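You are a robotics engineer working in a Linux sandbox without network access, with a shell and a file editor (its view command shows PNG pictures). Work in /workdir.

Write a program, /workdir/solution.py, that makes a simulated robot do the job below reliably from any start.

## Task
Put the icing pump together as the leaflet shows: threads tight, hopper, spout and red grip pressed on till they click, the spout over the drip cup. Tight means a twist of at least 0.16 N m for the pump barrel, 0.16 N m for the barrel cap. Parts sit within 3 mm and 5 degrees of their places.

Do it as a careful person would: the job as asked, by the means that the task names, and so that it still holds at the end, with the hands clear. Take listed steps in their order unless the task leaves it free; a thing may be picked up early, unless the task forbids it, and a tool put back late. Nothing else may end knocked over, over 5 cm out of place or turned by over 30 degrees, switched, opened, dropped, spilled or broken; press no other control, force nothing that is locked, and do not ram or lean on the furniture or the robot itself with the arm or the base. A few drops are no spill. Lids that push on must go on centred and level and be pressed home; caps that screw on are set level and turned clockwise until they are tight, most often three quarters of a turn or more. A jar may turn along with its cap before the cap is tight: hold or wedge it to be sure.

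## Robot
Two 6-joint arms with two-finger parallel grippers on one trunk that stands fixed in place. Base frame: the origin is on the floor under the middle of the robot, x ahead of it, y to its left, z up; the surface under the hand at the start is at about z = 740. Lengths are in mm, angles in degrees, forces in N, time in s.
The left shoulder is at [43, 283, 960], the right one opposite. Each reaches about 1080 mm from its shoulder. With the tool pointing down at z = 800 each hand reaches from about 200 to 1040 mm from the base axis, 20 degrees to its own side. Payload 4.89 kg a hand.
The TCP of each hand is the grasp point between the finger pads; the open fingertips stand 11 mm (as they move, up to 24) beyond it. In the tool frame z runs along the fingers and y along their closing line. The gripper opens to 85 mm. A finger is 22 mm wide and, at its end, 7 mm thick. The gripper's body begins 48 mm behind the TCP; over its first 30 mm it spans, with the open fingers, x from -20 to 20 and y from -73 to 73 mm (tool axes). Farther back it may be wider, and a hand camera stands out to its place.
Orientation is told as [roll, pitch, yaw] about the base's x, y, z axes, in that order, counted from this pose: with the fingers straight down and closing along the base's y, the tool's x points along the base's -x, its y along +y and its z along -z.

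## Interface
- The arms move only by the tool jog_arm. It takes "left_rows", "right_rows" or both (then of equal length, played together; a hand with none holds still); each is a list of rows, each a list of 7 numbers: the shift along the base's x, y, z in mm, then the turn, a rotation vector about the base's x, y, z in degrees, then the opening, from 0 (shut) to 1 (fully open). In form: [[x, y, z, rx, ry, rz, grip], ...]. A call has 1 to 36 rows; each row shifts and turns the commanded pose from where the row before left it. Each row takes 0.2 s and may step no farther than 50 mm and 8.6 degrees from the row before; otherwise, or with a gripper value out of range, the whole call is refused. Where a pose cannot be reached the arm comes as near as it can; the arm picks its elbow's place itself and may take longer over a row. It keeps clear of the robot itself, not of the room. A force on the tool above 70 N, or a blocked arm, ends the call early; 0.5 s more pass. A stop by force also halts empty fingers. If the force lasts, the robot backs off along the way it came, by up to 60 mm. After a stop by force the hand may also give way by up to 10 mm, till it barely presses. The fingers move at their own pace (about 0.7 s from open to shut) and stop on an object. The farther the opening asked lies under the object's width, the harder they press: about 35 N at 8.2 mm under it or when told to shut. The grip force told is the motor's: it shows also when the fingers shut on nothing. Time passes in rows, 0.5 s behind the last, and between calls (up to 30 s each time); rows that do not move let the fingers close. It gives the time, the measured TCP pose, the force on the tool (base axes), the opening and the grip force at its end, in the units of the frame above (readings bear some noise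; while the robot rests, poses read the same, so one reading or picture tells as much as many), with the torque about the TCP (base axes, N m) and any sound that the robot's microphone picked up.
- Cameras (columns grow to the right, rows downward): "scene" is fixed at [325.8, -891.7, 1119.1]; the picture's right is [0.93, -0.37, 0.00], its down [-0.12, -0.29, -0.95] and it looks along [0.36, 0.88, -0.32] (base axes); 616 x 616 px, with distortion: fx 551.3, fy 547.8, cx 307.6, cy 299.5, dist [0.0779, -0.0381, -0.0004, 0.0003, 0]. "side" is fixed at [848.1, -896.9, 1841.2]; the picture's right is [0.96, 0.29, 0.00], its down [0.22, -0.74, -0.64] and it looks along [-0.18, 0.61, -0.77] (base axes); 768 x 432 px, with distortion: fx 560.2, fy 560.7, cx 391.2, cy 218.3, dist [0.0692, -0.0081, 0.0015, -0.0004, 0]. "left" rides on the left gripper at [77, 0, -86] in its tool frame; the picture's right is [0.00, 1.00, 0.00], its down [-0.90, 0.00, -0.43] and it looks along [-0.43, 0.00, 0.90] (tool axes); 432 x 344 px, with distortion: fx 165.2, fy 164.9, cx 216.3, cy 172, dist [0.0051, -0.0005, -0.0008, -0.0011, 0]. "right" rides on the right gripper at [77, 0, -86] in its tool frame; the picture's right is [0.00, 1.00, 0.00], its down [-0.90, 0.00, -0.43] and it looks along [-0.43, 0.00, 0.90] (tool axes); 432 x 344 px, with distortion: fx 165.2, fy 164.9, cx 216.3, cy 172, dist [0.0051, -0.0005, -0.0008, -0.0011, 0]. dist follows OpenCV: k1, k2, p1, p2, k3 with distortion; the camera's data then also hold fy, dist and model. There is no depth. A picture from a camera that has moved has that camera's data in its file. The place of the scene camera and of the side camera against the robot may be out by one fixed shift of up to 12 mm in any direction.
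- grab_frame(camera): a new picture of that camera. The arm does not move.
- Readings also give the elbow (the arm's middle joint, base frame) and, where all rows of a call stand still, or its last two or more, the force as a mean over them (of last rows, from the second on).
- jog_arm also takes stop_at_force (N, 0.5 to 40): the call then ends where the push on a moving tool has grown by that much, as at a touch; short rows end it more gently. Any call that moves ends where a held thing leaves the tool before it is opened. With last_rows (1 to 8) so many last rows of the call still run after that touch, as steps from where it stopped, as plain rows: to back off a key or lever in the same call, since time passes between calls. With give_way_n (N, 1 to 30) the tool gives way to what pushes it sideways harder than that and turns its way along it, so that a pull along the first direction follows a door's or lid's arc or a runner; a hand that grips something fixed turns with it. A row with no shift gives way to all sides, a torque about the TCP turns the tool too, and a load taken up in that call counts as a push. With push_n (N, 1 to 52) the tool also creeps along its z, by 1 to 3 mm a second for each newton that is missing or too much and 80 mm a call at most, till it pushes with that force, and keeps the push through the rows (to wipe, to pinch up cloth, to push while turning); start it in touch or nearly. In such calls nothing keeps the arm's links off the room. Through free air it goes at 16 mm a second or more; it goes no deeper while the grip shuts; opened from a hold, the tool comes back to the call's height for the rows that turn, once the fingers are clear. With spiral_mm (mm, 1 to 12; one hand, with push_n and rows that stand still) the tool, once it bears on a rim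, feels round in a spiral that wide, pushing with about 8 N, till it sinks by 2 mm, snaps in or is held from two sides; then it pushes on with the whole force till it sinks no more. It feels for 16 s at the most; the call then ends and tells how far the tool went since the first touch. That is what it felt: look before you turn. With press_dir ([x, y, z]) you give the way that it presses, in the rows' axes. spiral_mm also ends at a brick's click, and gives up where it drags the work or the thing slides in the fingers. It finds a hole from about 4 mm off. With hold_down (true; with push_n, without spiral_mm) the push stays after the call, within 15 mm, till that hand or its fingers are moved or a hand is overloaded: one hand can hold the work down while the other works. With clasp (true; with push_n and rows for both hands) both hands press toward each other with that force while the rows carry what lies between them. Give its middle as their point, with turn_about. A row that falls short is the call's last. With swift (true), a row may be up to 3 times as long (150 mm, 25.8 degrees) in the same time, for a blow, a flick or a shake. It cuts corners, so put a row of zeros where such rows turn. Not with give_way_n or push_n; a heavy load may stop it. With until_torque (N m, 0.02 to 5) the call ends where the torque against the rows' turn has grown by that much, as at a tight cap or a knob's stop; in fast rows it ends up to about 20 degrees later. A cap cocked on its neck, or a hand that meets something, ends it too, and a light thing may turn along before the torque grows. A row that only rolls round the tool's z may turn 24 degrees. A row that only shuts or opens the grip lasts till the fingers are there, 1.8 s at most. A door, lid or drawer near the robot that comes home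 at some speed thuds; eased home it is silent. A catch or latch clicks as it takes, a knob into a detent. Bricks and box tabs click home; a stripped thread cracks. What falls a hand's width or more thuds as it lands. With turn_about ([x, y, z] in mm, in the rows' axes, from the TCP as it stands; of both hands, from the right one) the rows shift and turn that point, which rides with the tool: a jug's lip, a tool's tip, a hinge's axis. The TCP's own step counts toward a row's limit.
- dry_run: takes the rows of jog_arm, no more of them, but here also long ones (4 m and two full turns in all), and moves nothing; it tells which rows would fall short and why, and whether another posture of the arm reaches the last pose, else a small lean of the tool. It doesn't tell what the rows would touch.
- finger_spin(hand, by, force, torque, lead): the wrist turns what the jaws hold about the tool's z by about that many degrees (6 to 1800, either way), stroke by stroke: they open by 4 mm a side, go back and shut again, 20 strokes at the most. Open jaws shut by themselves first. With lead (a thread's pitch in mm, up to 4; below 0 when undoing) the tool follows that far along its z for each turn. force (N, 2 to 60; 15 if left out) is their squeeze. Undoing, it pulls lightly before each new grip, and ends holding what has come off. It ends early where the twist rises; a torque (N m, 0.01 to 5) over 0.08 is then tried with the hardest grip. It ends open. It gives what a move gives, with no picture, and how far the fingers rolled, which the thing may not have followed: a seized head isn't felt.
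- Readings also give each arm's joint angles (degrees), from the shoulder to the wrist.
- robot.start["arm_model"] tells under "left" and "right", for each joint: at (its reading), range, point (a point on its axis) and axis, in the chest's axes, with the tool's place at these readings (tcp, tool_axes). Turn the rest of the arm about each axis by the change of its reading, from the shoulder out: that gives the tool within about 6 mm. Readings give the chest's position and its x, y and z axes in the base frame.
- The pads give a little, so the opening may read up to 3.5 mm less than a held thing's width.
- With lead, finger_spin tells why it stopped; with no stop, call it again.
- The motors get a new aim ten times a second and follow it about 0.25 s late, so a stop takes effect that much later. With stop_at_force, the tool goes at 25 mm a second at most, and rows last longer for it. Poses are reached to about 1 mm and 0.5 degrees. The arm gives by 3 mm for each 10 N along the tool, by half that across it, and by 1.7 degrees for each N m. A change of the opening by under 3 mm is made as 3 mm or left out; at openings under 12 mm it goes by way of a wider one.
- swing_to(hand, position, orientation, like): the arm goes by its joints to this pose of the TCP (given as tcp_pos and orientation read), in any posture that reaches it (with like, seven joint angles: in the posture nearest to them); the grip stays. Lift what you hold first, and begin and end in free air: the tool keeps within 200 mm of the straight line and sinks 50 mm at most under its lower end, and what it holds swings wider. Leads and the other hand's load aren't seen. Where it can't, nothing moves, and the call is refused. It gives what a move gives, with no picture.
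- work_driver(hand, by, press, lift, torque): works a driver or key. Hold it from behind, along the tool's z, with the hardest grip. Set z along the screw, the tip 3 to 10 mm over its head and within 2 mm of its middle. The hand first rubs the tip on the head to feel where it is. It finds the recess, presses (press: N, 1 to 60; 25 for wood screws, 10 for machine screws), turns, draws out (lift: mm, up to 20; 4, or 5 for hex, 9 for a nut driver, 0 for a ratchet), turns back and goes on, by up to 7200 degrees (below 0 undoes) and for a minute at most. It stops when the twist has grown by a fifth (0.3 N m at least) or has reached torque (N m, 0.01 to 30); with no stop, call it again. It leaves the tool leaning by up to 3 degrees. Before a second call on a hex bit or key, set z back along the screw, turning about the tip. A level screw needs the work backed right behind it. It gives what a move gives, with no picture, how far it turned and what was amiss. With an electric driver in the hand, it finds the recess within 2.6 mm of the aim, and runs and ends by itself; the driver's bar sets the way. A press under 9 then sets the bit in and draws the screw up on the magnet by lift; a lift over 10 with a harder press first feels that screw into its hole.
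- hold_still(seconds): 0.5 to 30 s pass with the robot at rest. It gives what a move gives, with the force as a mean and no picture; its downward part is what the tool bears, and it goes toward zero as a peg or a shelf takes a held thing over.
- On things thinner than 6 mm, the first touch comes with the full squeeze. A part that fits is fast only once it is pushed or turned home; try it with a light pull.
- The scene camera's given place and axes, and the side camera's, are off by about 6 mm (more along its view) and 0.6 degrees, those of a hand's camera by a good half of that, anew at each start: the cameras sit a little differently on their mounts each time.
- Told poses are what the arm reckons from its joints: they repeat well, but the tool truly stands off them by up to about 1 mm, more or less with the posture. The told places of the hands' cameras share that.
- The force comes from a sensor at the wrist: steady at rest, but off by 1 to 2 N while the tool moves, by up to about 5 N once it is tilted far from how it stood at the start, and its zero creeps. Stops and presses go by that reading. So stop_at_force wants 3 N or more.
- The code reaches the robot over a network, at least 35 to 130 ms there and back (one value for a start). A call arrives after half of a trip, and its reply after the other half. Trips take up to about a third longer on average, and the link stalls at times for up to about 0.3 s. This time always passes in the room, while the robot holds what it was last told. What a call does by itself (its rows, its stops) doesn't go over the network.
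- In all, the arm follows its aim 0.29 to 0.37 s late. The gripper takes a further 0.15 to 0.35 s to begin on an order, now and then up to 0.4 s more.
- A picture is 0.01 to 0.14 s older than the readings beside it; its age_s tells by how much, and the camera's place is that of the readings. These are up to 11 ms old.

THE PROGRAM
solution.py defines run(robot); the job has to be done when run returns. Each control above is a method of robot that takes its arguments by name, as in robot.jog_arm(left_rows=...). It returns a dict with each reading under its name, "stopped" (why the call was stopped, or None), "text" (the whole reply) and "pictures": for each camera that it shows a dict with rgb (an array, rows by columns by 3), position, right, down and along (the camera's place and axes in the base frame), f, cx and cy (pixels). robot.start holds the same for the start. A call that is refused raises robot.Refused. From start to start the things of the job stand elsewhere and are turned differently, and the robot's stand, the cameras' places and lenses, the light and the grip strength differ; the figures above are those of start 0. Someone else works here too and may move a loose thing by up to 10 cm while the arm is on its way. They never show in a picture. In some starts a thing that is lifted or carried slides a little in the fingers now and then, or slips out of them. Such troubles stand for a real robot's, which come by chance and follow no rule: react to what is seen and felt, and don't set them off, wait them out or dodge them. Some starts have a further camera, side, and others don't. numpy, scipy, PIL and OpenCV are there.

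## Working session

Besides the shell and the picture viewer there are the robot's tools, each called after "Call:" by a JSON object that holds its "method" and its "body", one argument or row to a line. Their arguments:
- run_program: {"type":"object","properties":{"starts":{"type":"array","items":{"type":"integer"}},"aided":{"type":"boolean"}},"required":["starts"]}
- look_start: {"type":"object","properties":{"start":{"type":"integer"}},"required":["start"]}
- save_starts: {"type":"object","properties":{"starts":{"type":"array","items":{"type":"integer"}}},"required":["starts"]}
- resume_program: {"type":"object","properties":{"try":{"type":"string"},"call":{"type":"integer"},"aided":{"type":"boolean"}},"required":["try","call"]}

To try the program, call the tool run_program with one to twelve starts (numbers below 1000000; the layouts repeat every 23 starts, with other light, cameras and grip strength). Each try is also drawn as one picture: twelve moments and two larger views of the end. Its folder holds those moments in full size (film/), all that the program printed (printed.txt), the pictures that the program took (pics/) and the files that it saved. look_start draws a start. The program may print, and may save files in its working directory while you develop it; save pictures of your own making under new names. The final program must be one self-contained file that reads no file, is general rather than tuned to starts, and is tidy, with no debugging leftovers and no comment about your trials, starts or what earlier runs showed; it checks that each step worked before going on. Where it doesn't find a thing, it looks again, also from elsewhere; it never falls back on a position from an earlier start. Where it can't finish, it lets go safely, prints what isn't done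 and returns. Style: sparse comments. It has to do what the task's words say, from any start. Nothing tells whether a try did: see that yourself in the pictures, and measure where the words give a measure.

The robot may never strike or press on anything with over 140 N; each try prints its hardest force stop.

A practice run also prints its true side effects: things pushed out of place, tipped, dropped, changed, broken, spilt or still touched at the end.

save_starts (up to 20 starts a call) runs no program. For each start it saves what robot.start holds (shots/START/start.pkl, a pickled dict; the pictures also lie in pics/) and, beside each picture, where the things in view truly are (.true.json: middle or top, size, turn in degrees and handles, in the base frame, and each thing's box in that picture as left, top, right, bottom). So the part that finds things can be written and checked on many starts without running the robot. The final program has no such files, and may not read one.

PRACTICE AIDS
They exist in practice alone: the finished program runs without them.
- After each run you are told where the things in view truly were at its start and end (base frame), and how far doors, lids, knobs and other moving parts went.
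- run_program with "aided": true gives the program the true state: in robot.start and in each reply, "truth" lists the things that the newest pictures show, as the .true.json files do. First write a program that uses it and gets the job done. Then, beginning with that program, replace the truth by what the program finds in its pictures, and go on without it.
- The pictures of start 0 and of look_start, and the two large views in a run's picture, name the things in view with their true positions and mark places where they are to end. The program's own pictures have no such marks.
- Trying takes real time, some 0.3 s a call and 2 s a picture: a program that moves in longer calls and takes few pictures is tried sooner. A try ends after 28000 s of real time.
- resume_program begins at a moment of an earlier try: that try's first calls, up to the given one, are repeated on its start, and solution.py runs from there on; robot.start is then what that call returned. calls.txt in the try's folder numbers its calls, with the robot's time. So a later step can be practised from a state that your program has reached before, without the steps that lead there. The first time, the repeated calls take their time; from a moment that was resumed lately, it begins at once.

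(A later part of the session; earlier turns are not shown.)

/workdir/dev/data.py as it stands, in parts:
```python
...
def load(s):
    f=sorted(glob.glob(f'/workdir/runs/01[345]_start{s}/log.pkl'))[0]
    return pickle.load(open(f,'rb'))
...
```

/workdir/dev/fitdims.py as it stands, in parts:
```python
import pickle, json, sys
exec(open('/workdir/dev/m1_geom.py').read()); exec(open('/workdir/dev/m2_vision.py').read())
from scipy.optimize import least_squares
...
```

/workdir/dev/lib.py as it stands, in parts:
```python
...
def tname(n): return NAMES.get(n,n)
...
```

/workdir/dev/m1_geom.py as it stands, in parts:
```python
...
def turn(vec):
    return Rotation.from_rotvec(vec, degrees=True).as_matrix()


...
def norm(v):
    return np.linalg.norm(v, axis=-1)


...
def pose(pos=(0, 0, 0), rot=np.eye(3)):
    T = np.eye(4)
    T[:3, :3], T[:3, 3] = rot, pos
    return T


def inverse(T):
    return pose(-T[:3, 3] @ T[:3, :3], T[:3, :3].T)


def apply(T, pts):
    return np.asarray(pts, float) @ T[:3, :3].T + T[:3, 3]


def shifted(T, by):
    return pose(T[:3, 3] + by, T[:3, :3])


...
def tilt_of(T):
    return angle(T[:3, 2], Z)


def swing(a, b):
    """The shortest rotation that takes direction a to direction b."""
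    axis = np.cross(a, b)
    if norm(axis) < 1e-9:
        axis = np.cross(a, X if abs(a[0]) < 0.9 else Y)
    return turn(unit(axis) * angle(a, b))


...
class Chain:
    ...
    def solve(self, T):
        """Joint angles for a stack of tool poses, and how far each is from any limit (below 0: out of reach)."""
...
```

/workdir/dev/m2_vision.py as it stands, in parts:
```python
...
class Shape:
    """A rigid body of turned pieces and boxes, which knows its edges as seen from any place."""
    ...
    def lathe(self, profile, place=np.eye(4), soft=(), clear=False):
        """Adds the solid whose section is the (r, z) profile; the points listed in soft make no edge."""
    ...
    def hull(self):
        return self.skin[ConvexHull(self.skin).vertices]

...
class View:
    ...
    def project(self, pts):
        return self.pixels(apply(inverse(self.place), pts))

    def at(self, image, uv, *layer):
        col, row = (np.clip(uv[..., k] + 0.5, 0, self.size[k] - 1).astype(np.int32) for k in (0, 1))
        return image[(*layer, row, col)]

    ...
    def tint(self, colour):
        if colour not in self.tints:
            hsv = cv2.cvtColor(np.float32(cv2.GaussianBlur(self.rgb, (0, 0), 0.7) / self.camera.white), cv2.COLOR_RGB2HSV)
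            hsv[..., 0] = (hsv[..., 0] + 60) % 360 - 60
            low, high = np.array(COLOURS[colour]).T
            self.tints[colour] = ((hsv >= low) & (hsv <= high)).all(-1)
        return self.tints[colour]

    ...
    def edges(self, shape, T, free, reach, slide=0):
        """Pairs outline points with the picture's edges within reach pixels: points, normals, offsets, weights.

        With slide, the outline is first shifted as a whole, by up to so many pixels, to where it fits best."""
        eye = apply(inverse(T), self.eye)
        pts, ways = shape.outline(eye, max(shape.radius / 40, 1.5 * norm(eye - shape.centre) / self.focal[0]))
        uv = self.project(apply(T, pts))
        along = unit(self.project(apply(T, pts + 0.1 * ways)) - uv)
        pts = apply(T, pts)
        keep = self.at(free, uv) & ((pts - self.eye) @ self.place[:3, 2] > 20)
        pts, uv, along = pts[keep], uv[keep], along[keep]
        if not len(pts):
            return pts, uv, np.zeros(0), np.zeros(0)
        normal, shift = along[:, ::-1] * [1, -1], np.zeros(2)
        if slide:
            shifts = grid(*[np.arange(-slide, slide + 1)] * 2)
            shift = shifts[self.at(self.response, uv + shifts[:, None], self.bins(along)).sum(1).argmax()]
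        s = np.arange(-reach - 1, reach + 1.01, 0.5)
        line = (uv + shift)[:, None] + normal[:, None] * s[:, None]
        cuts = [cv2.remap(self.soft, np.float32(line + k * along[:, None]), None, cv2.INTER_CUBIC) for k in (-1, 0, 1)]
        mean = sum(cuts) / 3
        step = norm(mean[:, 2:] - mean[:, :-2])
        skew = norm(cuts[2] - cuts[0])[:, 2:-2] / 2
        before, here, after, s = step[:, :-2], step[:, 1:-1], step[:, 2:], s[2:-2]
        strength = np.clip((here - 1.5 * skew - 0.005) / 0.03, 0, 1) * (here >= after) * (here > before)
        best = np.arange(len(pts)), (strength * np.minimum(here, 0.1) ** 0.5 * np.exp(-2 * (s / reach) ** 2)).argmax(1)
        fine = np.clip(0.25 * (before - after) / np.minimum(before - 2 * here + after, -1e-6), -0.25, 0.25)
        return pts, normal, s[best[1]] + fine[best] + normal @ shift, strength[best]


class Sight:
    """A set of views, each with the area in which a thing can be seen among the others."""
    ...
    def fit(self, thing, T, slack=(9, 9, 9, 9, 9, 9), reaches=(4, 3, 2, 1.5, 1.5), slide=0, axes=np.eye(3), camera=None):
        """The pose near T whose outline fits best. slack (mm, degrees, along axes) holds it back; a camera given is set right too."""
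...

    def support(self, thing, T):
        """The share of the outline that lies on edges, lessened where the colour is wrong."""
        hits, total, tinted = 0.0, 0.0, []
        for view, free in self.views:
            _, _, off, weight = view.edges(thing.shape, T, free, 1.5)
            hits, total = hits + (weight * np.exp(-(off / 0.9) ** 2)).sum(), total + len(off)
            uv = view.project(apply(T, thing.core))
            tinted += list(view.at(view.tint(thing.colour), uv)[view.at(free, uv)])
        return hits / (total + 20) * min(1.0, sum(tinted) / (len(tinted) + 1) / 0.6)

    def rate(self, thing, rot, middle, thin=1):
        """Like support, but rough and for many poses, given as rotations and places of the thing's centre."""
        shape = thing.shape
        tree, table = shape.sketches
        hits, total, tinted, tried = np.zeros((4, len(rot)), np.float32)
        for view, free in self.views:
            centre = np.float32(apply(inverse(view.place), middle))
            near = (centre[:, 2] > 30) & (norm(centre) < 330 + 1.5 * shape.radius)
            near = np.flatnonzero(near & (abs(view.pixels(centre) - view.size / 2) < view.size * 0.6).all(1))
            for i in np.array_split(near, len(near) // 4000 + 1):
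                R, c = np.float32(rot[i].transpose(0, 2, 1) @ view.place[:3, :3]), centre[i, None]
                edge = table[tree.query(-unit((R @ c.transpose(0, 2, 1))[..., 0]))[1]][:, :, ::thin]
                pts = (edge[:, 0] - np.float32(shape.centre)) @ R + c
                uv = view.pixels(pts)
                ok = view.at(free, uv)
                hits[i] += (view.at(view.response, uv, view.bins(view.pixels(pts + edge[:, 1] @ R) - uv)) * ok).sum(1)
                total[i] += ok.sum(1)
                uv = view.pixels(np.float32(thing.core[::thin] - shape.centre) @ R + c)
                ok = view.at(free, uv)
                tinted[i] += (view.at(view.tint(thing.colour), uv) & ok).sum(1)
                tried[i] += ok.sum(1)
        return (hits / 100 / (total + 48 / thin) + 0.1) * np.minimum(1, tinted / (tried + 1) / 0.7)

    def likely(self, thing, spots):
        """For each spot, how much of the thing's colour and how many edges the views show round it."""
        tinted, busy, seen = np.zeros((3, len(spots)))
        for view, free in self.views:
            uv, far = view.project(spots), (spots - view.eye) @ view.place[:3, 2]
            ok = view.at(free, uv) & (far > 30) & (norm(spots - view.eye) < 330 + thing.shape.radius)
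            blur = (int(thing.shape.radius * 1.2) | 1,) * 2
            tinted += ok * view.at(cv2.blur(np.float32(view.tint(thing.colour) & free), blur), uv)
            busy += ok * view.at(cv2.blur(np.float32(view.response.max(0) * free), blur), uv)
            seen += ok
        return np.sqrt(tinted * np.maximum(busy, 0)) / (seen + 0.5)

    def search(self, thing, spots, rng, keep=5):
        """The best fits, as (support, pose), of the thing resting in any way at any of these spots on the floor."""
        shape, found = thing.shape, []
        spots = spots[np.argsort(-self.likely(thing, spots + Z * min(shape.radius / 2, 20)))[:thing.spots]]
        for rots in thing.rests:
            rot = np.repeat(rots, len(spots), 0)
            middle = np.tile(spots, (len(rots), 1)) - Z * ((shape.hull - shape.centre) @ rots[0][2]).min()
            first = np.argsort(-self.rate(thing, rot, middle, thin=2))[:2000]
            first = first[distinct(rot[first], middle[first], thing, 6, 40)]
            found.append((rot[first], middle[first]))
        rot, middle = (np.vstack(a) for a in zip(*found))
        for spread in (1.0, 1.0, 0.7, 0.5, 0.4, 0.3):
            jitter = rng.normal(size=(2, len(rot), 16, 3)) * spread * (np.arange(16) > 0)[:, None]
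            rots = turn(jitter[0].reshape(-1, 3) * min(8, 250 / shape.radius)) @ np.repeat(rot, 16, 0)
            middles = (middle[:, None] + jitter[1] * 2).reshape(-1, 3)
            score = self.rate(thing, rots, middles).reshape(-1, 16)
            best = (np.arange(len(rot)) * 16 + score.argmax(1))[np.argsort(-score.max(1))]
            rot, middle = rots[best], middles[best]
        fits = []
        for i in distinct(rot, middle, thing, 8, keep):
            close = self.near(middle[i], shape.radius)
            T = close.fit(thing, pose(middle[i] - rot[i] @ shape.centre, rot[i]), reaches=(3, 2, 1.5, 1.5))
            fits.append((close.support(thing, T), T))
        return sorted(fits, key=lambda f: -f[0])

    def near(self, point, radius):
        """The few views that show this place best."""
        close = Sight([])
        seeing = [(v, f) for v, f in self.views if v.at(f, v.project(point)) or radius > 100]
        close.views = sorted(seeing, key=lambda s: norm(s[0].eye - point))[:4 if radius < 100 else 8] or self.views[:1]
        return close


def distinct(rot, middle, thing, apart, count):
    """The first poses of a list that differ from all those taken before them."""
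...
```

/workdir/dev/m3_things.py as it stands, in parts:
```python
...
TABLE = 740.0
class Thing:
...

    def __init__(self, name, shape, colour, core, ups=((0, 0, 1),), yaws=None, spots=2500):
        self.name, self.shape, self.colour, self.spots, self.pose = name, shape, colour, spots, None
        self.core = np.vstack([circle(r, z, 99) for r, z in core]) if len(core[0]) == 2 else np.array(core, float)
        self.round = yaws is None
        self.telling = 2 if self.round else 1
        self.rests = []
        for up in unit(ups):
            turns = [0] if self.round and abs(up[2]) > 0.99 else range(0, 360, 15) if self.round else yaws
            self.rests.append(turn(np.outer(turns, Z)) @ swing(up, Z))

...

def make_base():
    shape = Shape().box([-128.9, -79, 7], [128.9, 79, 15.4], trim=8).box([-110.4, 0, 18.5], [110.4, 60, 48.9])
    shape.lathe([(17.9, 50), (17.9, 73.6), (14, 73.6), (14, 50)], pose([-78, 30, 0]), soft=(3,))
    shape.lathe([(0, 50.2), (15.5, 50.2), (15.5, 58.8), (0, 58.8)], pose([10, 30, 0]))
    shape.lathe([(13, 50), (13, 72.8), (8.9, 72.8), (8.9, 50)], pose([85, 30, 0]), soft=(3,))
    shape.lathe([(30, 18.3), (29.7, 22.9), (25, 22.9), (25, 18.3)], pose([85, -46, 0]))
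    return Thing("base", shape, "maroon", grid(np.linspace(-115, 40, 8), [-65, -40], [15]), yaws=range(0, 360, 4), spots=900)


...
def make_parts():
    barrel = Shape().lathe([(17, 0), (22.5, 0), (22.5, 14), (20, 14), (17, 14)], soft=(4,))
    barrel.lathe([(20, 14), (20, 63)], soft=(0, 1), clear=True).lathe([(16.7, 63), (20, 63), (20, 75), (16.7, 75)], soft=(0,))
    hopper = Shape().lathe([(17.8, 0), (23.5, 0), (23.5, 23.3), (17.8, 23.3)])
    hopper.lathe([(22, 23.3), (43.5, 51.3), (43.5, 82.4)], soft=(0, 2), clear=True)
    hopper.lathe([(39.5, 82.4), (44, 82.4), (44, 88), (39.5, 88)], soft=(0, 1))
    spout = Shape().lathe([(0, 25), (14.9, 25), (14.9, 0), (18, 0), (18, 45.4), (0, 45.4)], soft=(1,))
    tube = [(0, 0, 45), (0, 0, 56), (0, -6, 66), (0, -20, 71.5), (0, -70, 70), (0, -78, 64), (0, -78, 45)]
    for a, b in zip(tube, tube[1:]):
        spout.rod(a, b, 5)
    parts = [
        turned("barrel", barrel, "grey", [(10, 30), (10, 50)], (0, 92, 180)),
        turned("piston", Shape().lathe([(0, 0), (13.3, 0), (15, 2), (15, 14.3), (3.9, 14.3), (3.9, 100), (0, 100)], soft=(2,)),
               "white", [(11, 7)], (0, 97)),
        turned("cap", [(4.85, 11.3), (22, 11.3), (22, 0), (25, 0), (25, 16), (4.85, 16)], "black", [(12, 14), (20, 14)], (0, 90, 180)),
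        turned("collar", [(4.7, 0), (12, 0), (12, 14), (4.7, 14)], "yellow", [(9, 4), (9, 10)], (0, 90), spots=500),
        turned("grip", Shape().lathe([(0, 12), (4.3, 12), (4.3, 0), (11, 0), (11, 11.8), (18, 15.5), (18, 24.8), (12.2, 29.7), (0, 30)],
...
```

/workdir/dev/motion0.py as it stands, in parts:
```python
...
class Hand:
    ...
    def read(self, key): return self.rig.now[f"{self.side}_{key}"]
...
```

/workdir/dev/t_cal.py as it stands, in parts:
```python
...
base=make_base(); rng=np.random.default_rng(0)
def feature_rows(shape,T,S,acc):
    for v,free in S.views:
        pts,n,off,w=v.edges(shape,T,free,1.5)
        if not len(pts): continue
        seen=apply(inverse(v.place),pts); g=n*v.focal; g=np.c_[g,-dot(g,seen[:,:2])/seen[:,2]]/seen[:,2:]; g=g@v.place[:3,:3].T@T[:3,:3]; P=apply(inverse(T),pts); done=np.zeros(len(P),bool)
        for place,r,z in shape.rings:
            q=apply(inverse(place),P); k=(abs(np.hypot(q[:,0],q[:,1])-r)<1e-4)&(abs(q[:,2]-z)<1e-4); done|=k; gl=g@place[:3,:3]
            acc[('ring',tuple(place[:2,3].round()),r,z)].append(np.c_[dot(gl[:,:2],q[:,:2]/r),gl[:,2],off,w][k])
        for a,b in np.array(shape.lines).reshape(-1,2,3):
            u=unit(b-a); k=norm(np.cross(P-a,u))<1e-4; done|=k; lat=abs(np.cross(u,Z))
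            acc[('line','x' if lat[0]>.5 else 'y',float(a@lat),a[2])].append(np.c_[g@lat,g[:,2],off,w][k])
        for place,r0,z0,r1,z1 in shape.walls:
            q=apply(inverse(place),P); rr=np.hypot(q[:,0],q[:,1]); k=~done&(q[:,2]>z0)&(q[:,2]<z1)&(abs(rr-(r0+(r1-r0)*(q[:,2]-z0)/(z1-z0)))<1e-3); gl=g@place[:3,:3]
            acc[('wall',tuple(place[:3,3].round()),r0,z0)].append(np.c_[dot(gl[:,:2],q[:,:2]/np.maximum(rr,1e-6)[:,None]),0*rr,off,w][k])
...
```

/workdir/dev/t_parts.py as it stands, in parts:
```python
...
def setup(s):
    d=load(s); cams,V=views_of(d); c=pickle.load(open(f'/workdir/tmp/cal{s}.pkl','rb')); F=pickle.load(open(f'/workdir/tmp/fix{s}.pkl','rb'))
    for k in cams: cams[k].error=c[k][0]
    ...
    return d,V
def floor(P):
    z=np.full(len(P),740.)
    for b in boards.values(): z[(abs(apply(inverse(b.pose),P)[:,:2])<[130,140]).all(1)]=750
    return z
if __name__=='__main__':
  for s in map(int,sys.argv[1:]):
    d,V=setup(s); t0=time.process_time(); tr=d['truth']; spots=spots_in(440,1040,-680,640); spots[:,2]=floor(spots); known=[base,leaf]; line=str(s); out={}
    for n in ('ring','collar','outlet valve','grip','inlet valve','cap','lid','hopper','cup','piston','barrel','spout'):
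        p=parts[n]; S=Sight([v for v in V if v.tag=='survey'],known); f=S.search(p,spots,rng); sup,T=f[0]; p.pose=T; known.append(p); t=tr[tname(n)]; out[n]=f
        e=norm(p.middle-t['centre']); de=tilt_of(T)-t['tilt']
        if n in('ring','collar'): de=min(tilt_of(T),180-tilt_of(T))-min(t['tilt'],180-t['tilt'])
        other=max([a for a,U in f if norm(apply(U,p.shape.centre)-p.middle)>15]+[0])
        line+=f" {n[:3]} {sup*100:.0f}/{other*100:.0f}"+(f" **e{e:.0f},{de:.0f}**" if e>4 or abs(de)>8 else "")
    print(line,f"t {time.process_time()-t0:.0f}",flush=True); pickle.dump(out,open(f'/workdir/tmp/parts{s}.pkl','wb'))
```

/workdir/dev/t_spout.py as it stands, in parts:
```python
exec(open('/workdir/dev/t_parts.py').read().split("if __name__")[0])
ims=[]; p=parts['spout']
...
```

View /workdir/tmp/m.png

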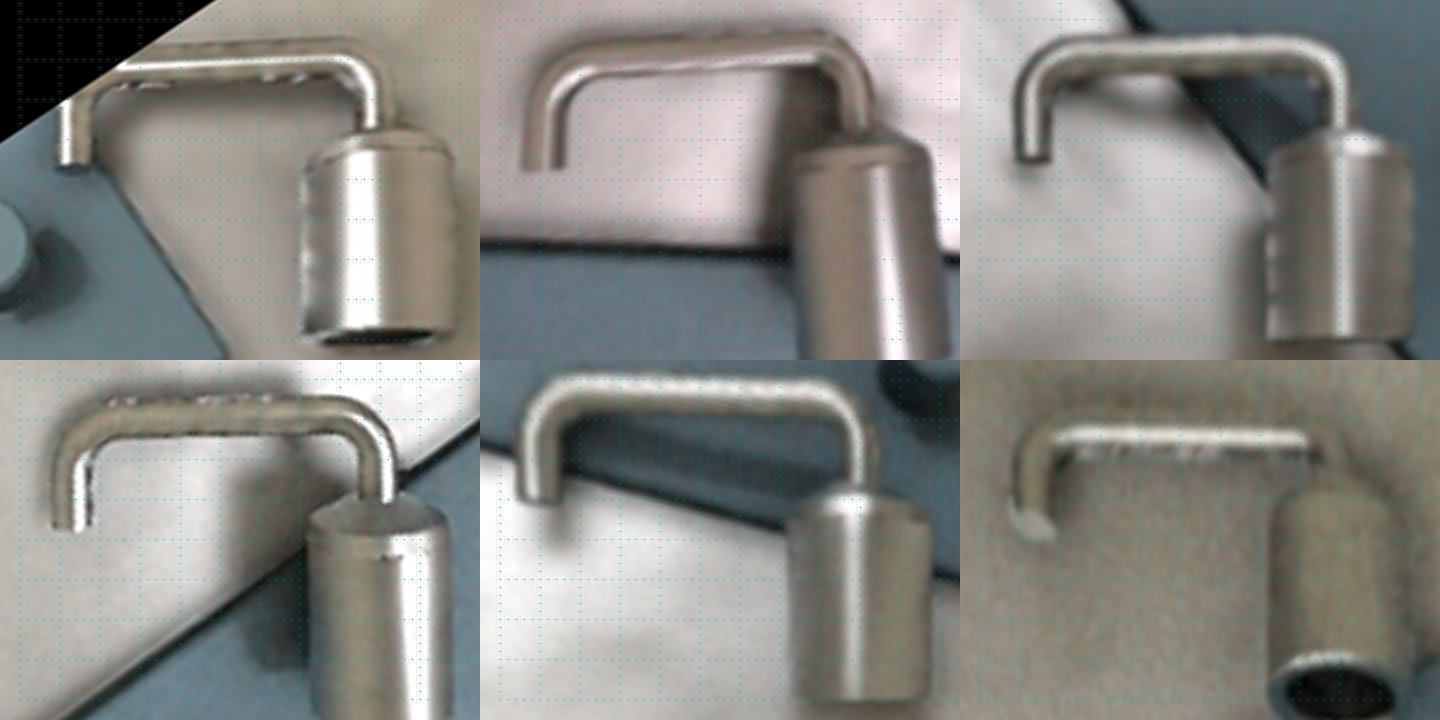

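```bash
cd /workdir; python - <<'E'
s=open('dev/m3_things.py').read()
a=s.index('    spout = Shape()'); b=s.index('    for a, b in zip(tube')
s=s[:a]+'''    spout = Shape().lathe([(0, 25), (14.9, 25), (14.9, 0), (18, 0), (18, 46), (5, 52), (0, 52)], soft=(1, 5))
    bend = [(12 * np.cos(t) - 12, 60 + 12 * np.sin(t)) for t in np.radians([0, 30, 60, 90])]
    tube = [(0, y, z) for y, z in [(0, 52)] + bend + [(-76 - y, z) for y, z in bend[::-1]] + [(-76, 44)]]
'''+s[b:]
s=s.replace('''def make_base():''','''class Floor:
    """The height of what things can rest on: the table, and the flat tops of the things on it."""

    def __init__(self, things):
        self.things = things

    def __call__(self, pts):
        z = np.full(pts.shape[:-1], TABLE)
        for thing in self.things:
            if thing.pose is not None:
                xy = apply(inverse(thing.pose), pts)[..., :2]
                for low, high in thing.shape.boxes:
                    over = ((xy > low[:2] - 1) & (xy < high[:2] + 1)).all(-1)
                    z[over] = np.maximum(z[over], TABLE + high[2] + 0.3)
        return z

    def gap(self, pts):
        return (pts[..., 2] - self(pts)).min(-1)


def make_base():''')
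open('dev/m3_things.py','w').write(s)

s=open('dev/m2_vision.py').read()
s=s.replace('''        """Pairs outline points with the picture's edges within reach pixels: points, normals, offsets, weights.
''','''        """Pairs outline points with the picture's edges within reach pixels: points, normals, offsets, weights.
''')
a=s.index('    def support(self'); b=s.index('    def rate(self')
s=s[:a]+'''    def support(self, thing, T):
        """The share of the outline that lies on edges, lessened where the colour is wrong or little is seen."""
        hits, total, tinted = 0.0, 0.0, []
        for view, free in self.views:
            _, _, off, weight = view.edges(thing.shape, T, free, 1.5)
            hits, total = hits + (weight * np.exp(-(off / 0.9) ** 2)).sum(), total + len(off)
            uv = view.project(apply(T, thing.core))
            tinted += list(view.at(view.tint(thing.colour), uv)[view.at(free, uv)])
        return hits / (total + 2 * min(thing.shape.radius, 50)) * min(1.0, sum(tinted) / (len(tinted) + 1) / 0.6)

    def settle(self, thing, T, floor, slide=0):
        """Fits the thing as it can rest near T, leaning or flat on the floor: support, pose and whether it is flat."""
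        shape = thing.shape
        T = self.fit(thing, T, (9, 9, 9, 4, 4, 6), (3, 2, 1.5, 1.5), slide)
        gap = floor.gap(apply(T, shape.skin))
        fits = [(self.support(thing, T) / (1 + (gap / (15 if gap > 0 else 8)) ** 2), T, False)]
        if abs(T[2, 2]) > 0.85:
            rot, middle = swing(T[:3, 2], Z * np.sign(T[2, 2])) @ T[:3, :3], apply(T, shape.centre)
            F = pose(middle - rot @ shape.centre, rot)
            F = self.fit(thing, shifted(F, -Z * floor.gap(apply(F, shape.skin))), (9, 9, 0.05, 0.01, 0.01, 6), (3, 2, 1.5, 1.5))
            if abs(floor.gap(apply(F, shape.skin))) < 1:
                fits.append((self.support(thing, F) * 1.08, F, True))
        return max(fits, key=lambda f: f[0])

'''+s[b:]
s=s.replace("        return np.sqrt(tinted * np.maximum(busy, 0)) / (seen + 0.5)","        return np.minimum(tinted, 0.2 * seen) * busy / (seen + 0.5) ** 2")
a=s.index('    def search(self'); b=s.index('    def near(self')
s=s[:a]+'''    def search(self, thing, spots, floor, rng, keep=6):
        """The best fits of the thing, resting in any way at any of these spots on the floor."""
        shape, found = thing.shape, []
        spots = spots[np.argsort(-self.likely(thing, spots + Z * min(shape.radius / 2, 15)))]
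        for rots in thing.rests:
            some = spots[:thing.tries // len(rots)]
            rot = np.repeat(rots, len(some), 0)
            middle = np.tile(some, (len(rots), 1)) - Z * ((shape.hull - shape.centre) @ rots[0][2]).min()
            first = np.argsort(-self.rate(thing, rot, middle, thin=2))[:2000]
            first = first[distinct(rot[first], middle[first], thing, 6, 40)]
            found.append((rot[first], middle[first]))
        rot, middle = (np.vstack(a) for a in zip(*found))
        feet = shape.hull[::len(shape.hull) // 40 + 1] - shape.centre
        for spread in (1.0, 1.0, 0.7, 0.7, 0.5, 0.4, 0.3):
            jitter = rng.normal(size=(2, len(rot), 16, 3)) * spread * (np.arange(16) > 0)[:, None]
            rots = turn(jitter[0].reshape(-1, 3) * min(8, 300 / shape.radius)) @ np.repeat(rot, 16, 0)
            middles = (middle[:, None] + jitter[1] * 2).reshape(-1, 3)
            gap = floor.gap(feet @ rots.transpose(0, 2, 1) + middles[:, None])
            score = (self.rate(thing, rots, middles) / (1 + (gap / 20) ** 2)).reshape(-1, 16)
            best = (np.arange(len(rot)) * 16 + score.argmax(1))[np.argsort(-score.max(1))]
            rot, middle = rots[best], middles[best]
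        fits = [self.near(middle[i], shape.radius).settle(thing, pose(middle[i] - rot[i] @ shape.centre, rot[i]), floor)
                for i in distinct(rot, middle, thing, 8, keep)]
        return sorted(fits, key=lambda f: -f[0])

'''+s[b:]
open('dev/m2_vision.py','w').write(s)
s=open('dev/m3_things.py').read()
import re
s=s.replace("yaws=None, spots=2500","yaws=None, tries=60000").replace("self.spots, self.pose = name, shape, colour, spots, None","self.tries, self.pose = name, shape, colour, tries, None")
s=re.sub(r", spots=(500|700)\)",", tries=15000)",s); s=re.sub(r",\s+spots=\d+",", tries=90000",s)
open('dev/m3_things.py','w').write(s)
s=open('dev/t_parts.py').read()
a=s.index('def floor'); b=s.index('if __name__')
s=s[:a]+"floor=Floor([base,*boards.values()])\n"+s[b:]
s=s.replace("S.search(p,spots,rng); sup,T=f[0]","S.search(p,spots,floor,rng); sup,T,flat=f[0]").replace("for a,U in f if","for a,U,_ in f if").replace("spots[:,2]=floor(spots); known","spots[:,2]=floor(spots); spots=spots[spots[:,2]<751]; known")
s=s.replace("""e=norm(p.middle-t['centre'])""","""e=norm((apply(T,[0,-32.5,39.5]) if n=='spout' else p.middle)-t['centre'])""")
open('dev/t_parts.py','w').write(s)
E
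cat > dev/par.sh <<'E'
export OMP_NUM_THREADS=1 OPENBLAS_NUM_THREADS=1
python $1 0 24 25 26 27 28 29 30 31 32 33 34 > tmp/pa.txt 2>&1 & python $1 35 36 37 38 39 40 41 42 43 44 45 > tmp/pb.txt 2>&1; wait; cat tmp/pa.txt tmp/pb.txt
E
bash dev/par.sh dev/t_parts.py
```

```text
0 rin 79/22 col 63/0 out 42/16 gri 59/0 **e3,9** inl 51/20 cap 53/15 lid 45/14 hop 40/21 cup 71/37 pis 64/18 bar 38/16 spo 33/30 t 22
24 rin 80/20 col 64/0 out 51/24 gri 62/0 inl 57/5 cap 67/21 lid 40/18 hop 45/20 cup 72/53 pis 68/15 bar 50/20 spo 35/29 t 21
25 rin 82/25 col 63/0 out 54/19 gri 63/0 inl 51/16 cap 65/23 lid 39/21 hop 46/19 cup 80/32 pis 63/16 bar 20/18 **e604,-2** spo 43/25 t 20
26 rin 81/22 col 67/0 out 56/21 gri 59/0 inl 63/20 cap 58/20 lid 40/22 hop 54/21 cup 84/36 pis 62/23 bar 37/21 spo 42/28 t 19
27 rin 80/27 col 70/0 out 47/18 gri 61/0 inl 52/10 cap 57/25 lid 54/18 hop 51/21 cup 82/32 pis 64/22 bar 39/23 spo 40/39 t 19
28 rin 81/24 col 72/0 out 46/14 gri 70/0 inl 50/0 cap 67/22 lid 49/15 hop 43/20 cup 66/45 pis 68/19 bar 49/27 spo 47/37 t 20
29 rin 82/27 col 65/0 out 57/18 gri 60/0 **e3,18** inl 49/0 cap 74/46 lid 54/18 hop 50/22 cup 85/35 pis 74/23 bar 49/22 spo 40/31 t 19
30 rin 79/22 col 59/0 out 48/23 gri 62/0 inl 51/0 cap 65/32 lid 43/13 hop 38/18 cup 75/36 pis 61/18 bar 36/22 spo 38/22 t 20
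31 rin 84/23 col 62/0 out 50/16 gri 57/0 inl 50/17 cap 68/28 lid 43/18 hop 53/21 cup 84/27 pis 63/13 bar 49/18 spo 44/24 t 21
32 rin 72/23 col 60/0 out 40/15 gri 52/0 inl 42/17 cap 57/25 lid 31/19 **e4,-9** hop 43/31 cup 67/35 pis 57/24 bar 44/22 spo 35/32 **e5,0** t 20
33 rin 83/25 col 63/0 out 52/18 gri 54/0 inl 57/0 cap 51/38 lid 41/18 hop 47/22 cup 82/30 pis 59/16 bar 36/24 spo 23/20 **e480,-14** t 19
34 rin 74/19 col 59/0 out 52/25 gri 59/0 inl 56/0 cap 56/40 lid 42/17 hop 48/20 cup 79/60 pis 68/22 bar 40/19 spo 34/29 t 21
35 rin 82/20 col 47/0 out 46/22 gri 54/0 inl 57/14 cap 58/23 lid 48/14 hop 45/20 cup 75/55 pis 60/20 bar 37/32 spo 34/26 t 23
36 rin 76/28 col 76/0 out 58/17 gri 62/28 inl 65/0 cap 64/44 lid 50/21 hop 56/21 cup 79/44 pis 73/22 bar 41/24 spo 53/35 t 21
37 rin 80/26 col 66/0 out 50/20 gri 60/0 inl 57/18 cap 58/41 lid 44/14 hop 49/19 cup 76/50 pis 59/16 bar 41/23 spo 31/28 t 19
38 rin 76/19 col 51/0 out 51/20 gri 63/0 inl 64/11 cap 64/16 lid 25/23 hop 48/21 cup 77/37 pis 65/22 bar 37/21 spo 42/26 t 19
39 rin 81/21 col 47/0 out 52/19 gri 59/0 **e3,13** inl 58/20 cap 52/30 lid 39/18 hop 44/20 cup 79/35 pis 59/25 bar 33/22 spo 45/29 t 20
40 rin 78/25 col 55/0 out 52/22 gri 59/24 inl 63/18 cap 64/40 lid 44/15 hop 49/20 cup 76/24 pis 69/23 bar 52/15 spo 40/33 t 20
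41 rin 79/25 col 71/0 out 55/21 gri 56/0 inl 57/22 cap 64/17 lid 49/18 hop 50/21 cup 80/28 pis 62/19 bar 32/17 spo 28/25 **e452,-20** t 18
42 rin 80/21 col 72/0 out 43/10 gri 64/0 inl 39/12 cap 66/31 lid 38/19 hop 46/20 cup 73/32 pis 66/26 bar 39/21 spo 30/25 **e42,0** t 19
43 rin 84/26 col 68/0 out 54/23 gri 65/0 inl 63/0 cap 67/23 lid 51/21 hop 53/27 cup 82/34 pis 70/12 bar 48/8 spo 27/24 **e5,-11** t 20
44 rin 81/23 col 59/0 out 50/0 gri 52/0 inl 47/0 cap 70/19 lid 48/21 hop 51/19 cup 81/31 pis 70/27 bar 36/18 spo 40/28 t 19
45 rin 82/20 col 56/0 out 55/20 gri 46/0 **e3,20** inl 54/18 cap 50/18 lid 35/17 hop 48/18 cup 76/49 pis 61/14 bar 23/20 **e479,11** spo 46/26 t 20
```

```bash
cd /workdir; cat > dev/t_dims.py <<'E'
exec(open('/workdir/dev/t_parts.py').read().split("if __name__")[0])
import collections
src=open('/workdir/dev/t_cal.py').read(); exec(src[src.index('def feature_rows'):src.index("if __name__")])
names=sys.argv[1].split(','); acc={n:collections.defaultdict(list) for n in names}; E=collections.defaultdict(list)
for s in ALL:
    d,V=setup(s); F=pickle.load(open(f'/workdir/tmp/parts{s}.pkl','rb'))
    for n in names:
        p=parts[n]; t=d['truth'][tname(n)]; sup,T,flat=F[n][0]; cen=lambda T:(apply(T,[0,-32.5,39.5]) if n=='spout' else apply(T,p.shape.centre))
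        if norm(cen(T)-t['centre'])>6: continue
        S=Sight([v for v in V if v.side==('right' if t['centre'][1]<80 else 'left')]); S=S.near(cen(T),30) if not any(v.tag==tname(n) for v in V) else Sight([v for v in V if v.tag==tname(n)])
        sup,T,flat=S.settle(p,T,floor); feature_rows(p.shape,T,S,acc[n]); E[n].append([*(cen(T)-t['centre']),tilt_of(T)-t['tilt'] if n not in('ring','collar') else 0,sup,flat==(t['tilt'] in(0,180))])
for n in names:
    e=np.array(E[n]); print('==',n,len(e),'mean',e.mean(0),'sd',e.std(0)[:5])
    for k,a in acc[n].items():
        a=np.vstack(a)
        if len(a)<60 or n=='spout' and k[0]=='wall' and len(a)<300: continue
        x=np.zeros(2)
        for i in range(8):
            w=a[:,3]/(1+((a[:,2]-a[:,:2]@x)/0.6)**2); x=np.linalg.solve(a[:,:2].T*w@a[:,:2]+np.eye(2)*3,a[:,:2].T@(w*a[:,2]))
        print('  ',k[0][0],k[2],round(k[3],1),'n',len(a),'w %.2f'%a[:,3].mean(),x,end=';')
    print()
E
export OMP_NUM_THREADS=1 OPENBLAS_NUM_THREADS=1; python dev/t_dims.py "barrel,spout,piston,cap,collar,grip" > tmp/pa.txt & python dev/t_dims.py "inlet valve,outlet valve,ring,cup,hopper,lid" > tmp/pb.txt; wait; cat tmp/pa.txt tmp/pb.txt
```

```text
== barrel 21 mean [ 0.02  0.15 -0.68  0.11  0.42  1.  ] sd [0.54 0.64 0.64 0.42 0.06]
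   r 17.0 0.0 n 1504 w 0.63 [-0.    0.25];   r 22.5 0.0 n 2993 w 0.69 [-0.44  0.1 ];   r 22.5 14.0 n 3536 w 0.56 [-0.3 -0.1];   r 20.0 14.0 n 2418 w 0.56 [-0.39  0.2 ];   r 20.0 63.0 n 3095 w 0.55 [-0.47 -0.08];   r 20.0 75.0 n 2670 w 0.69 [-0.21 -0.11];   r 16.7 75.0 n 1652 w 0.63 [-0.05 -0.08];   w 22.5 0.0 n 890 w 0.72 [-0.18  0.  ];   w 20.0 14.0 n 2964 w 0.63 [-0.05  0.  ];   w 20.0 63.0 n 744 w 0.69 [-0.09  0.  ];
== spout 20 mean [ 0.28 -0.04 -0.49 -0.51  0.42  1.  ] sd [0.98 0.57 0.99 1.99 0.07]
   r 14.9 0.0 n 1079 w 0.75 [0.45 0.09];   r 18.0 0.0 n 2366 w 0.65 [-0.35 -0.02];   r 18.0 46.0 n 2173 w 0.56 [-0.94 -0.06];   w 18.0 0.0 n 2792 w 0.73 [-0.08  0.  ];   w 18.0 46.0 n 624 w 0.62 [-0.6  0. ];   w 5.0 0.0 n 385 w 0.68 [-0.27  0.  ];   w 5.0 0.0 n 345 w 0.71 [-0.26  0.  ];   w 5.0 0.0 n 328 w 0.69 [-0.25  0.  ];   w 5.0 0.0 n 347 w 0.73 [-0.15  0.  ];   w 5.0 0.0 n 3185 w 0.79 [-0.14  0.  ];   w 5.0 0.0 n 365 w 0.79 [-0.11  0.  ];   w 5.0 0.0 n 331 w 0.77 [-0.3  0. ];   w 5.0 0.0 n 351 w 0.79 [-0.04  0.  ];   w 5.0 0.0 n 989 w 0.77 [-0.08  0.  ];
== piston 23 mean [ 0.01  0.27 -0.01  0.    0.67  1.  ] sd [0.54 0.65 0.01 0.   0.06]
   r 13.3 0.0 n 185 w 0.68 [ 0.27 -0.03];   r 15.0 14.3 n 3723 w 0.97 [ 0.26 -0.25];   r 3.9 14.3 n 549 w 0.86 [-0.29  0.57];   r 3.9 100.0 n 876 w 0.65 [-0.1  -1.05];   w 15.0 2.0 n 1076 w 0.91 [0.1 0. ];   w 3.9 14.3 n 7393 w 0.86 [-0.06  0.  ];
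== cap 23 mean [ 0.03  0.17 -0.48  0.8   0.61  1.  ] sd [0.52 0.76 0.67 0.95 0.07]
   r 4.85 11.3 n 453 w 0.77 [0.38 0.61];   r 25.0 0.0 n 2549 w 0.97 [-0.57  0.65];   r 25.0 16.0 n 5533 w 0.94 [-0.4  -0.46];   r 4.85 16.0 n 1072 w 0.93 [-0.37 -0.59];   w 25.0 0.0 n 1117 w 0.93 [-0.38  0.  ];
== collar 23 mean [ 0.06  0.24 -0.14  0.    0.63  1.  ] sd [0.61 0.68 0.35 0.   0.09]
   r 4.7 0.0 n 311 w 0.56 [ 0.05 -0.21];   r 12.0 0.0 n 1573 w 0.86 [-0.73  0.23];   r 12.0 14.0 n 2514 w 0.91 [-0.11 -0.47];   r 4.7 14.0 n 895 w 0.94 [-0.51 -0.65];   w 12.0 0.0 n 1031 w 0.92 [-0.28  0.  ];
== grip 23 mean [0.05 0.2  0.78 0.95 0.62 0.57] sd [0.71 0.77 0.92 1.4  0.05]
   r 11.0 0.0 n 660 w 0.93 [-0.13  0.19];   r 18.0 15.5 n 2133 w 0.93 [-0.31 -0.38];   w 18.0 15.5 n 698 w 0.99 [-0.32  0.  ];
== inlet valve 23 mean [-0.15  0.07 -0.28 -0.11  0.55  0.87] sd [0.46 0.51 0.72 0.6  0.05]
   r 10.0 0.0 n 348 w 0.80 [-0.29  0.38];   r 12.0 13.4 n 2100 w 0.84 [-0.08 -1.42];   r 6.75 13.4 n 717 w 0.78 [-0.72 -0.28];   r 5.8 38.0 n 1175 w 0.83 [ 0.21 -0.65];   w 12.0 2.0 n 803 w 0.95 [-0.21  0.  ];   w 6.75 13.4 n 1688 w 0.75 [-0.12  0.  ];
== outlet valve 23 mean [-0.08 -0.01 -0.06  0.    0.52  0.96] sd [0.44 0.53 0.27 0.01 0.04]
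   r 8.0 13.4 n 1516 w 0.71 [-0.1  -1.39];   r 6.25 13.4 n 874 w 0.75 [-0.13 -0.17];   r 5.3 38.0 n 1335 w 0.82 [ 0.19 -0.6 ];   w 8.0 2.0 n 955 w 0.82 [0.02 0.  ];   w 6.25 13.4 n 2049 w 0.83 [0.01 0.  ];
== ring 23 mean [-0.22  0.09  0.47  0.    0.77  1.  ] sd [0.46 0.44 0.01 0.   0.03]
   r 18.7 0.0 n 2322 w 0.93 [0.1 0.6];   r 26.0 0.0 n 2772 w 0.95 [-0.27  0.32];   r 26.0 9.0 n 6034 w 1.00 [-0.2  -0.53];   r 18.7 9.0 n 4376 w 0.99 [-0.06 -1.2 ];   w 26.0 0.0 n 680 w 0.96 [-0.41  0.  ];
== cup 23 mean [-0.15  0.17 -0.    0.    0.8   1.  ] sd [0.4  0.45 0.02 0.   0.04]
   r 24.4 30.0 n 6012 w 0.97 [ 0.1  -0.08];   r 21.0 30.0 n 5174 w 1.00 [-0.06 -0.23];   r 21.0 3.0 n 2486 w 0.58 [0.27 0.73];   w 24.4 1.5 n 2182 w 0.97 [-0.09  0.  ];
== hopper 23 mean [-0.33 -0.24  0.44  0.58  0.49  0.39] sd [0.58 0.44 0.49 0.47 0.04]
   r 17.8 0.0 n 2053 w 0.73 [0.58 0.3 ];   r 23.5 0.0 n 1856 w 0.55 [-0.32 -0.13];   r 23.5 23.3 n 5341 w 0.60 [-0.15 -0.13];   r 17.8 23.3 n 4164 w 0.97 [ 0.33 -0.54];   r 43.5 51.3 n 9148 w 0.75 [-0.15 -0.96];   r 44.0 88.0 n 9890 w 0.91 [ 0.2  -0.07];   r 39.5 88.0 n 8966 w 0.64 [0.61 0.17];   w 23.5 0.0 n 1686 w 0.61 [-0.28  0.  ];   w 22.0 23.3 n 327 w 0.81 [0.4 0. ];   w 43.5 51.3 n 1417 w 0.81 [-0.02  0.  ];   w 44.0 82.4 n 395 w 0.90 [0.12 0.  ];
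== lid 23 mean [ 0.19  0.03 -1.45 -0.03  0.46  0.74] sd [0.38 0.61 1.6  2.05 0.07]
   r 37.5 0.0 n 84 w 0.83 [0.06 0.24];   r 46.0 7.1 n 3891 w 0.92 [-0.43  0.87];   r 46.0 12.2 n 9961 w 0.82 [ 0.04 -0.52];   r 10.0 12.2 n 1175 w 0.76 [-1.28  0.29];   r 10.0 30.0 n 2166 w 0.52 [-0.25  0.15];   w 46.0 7.1 n 336 w 0.87 [-0.12  0.  ];   w 10.0 12.2 n 1271 w 0.53 [-0.73  0.  ];
```

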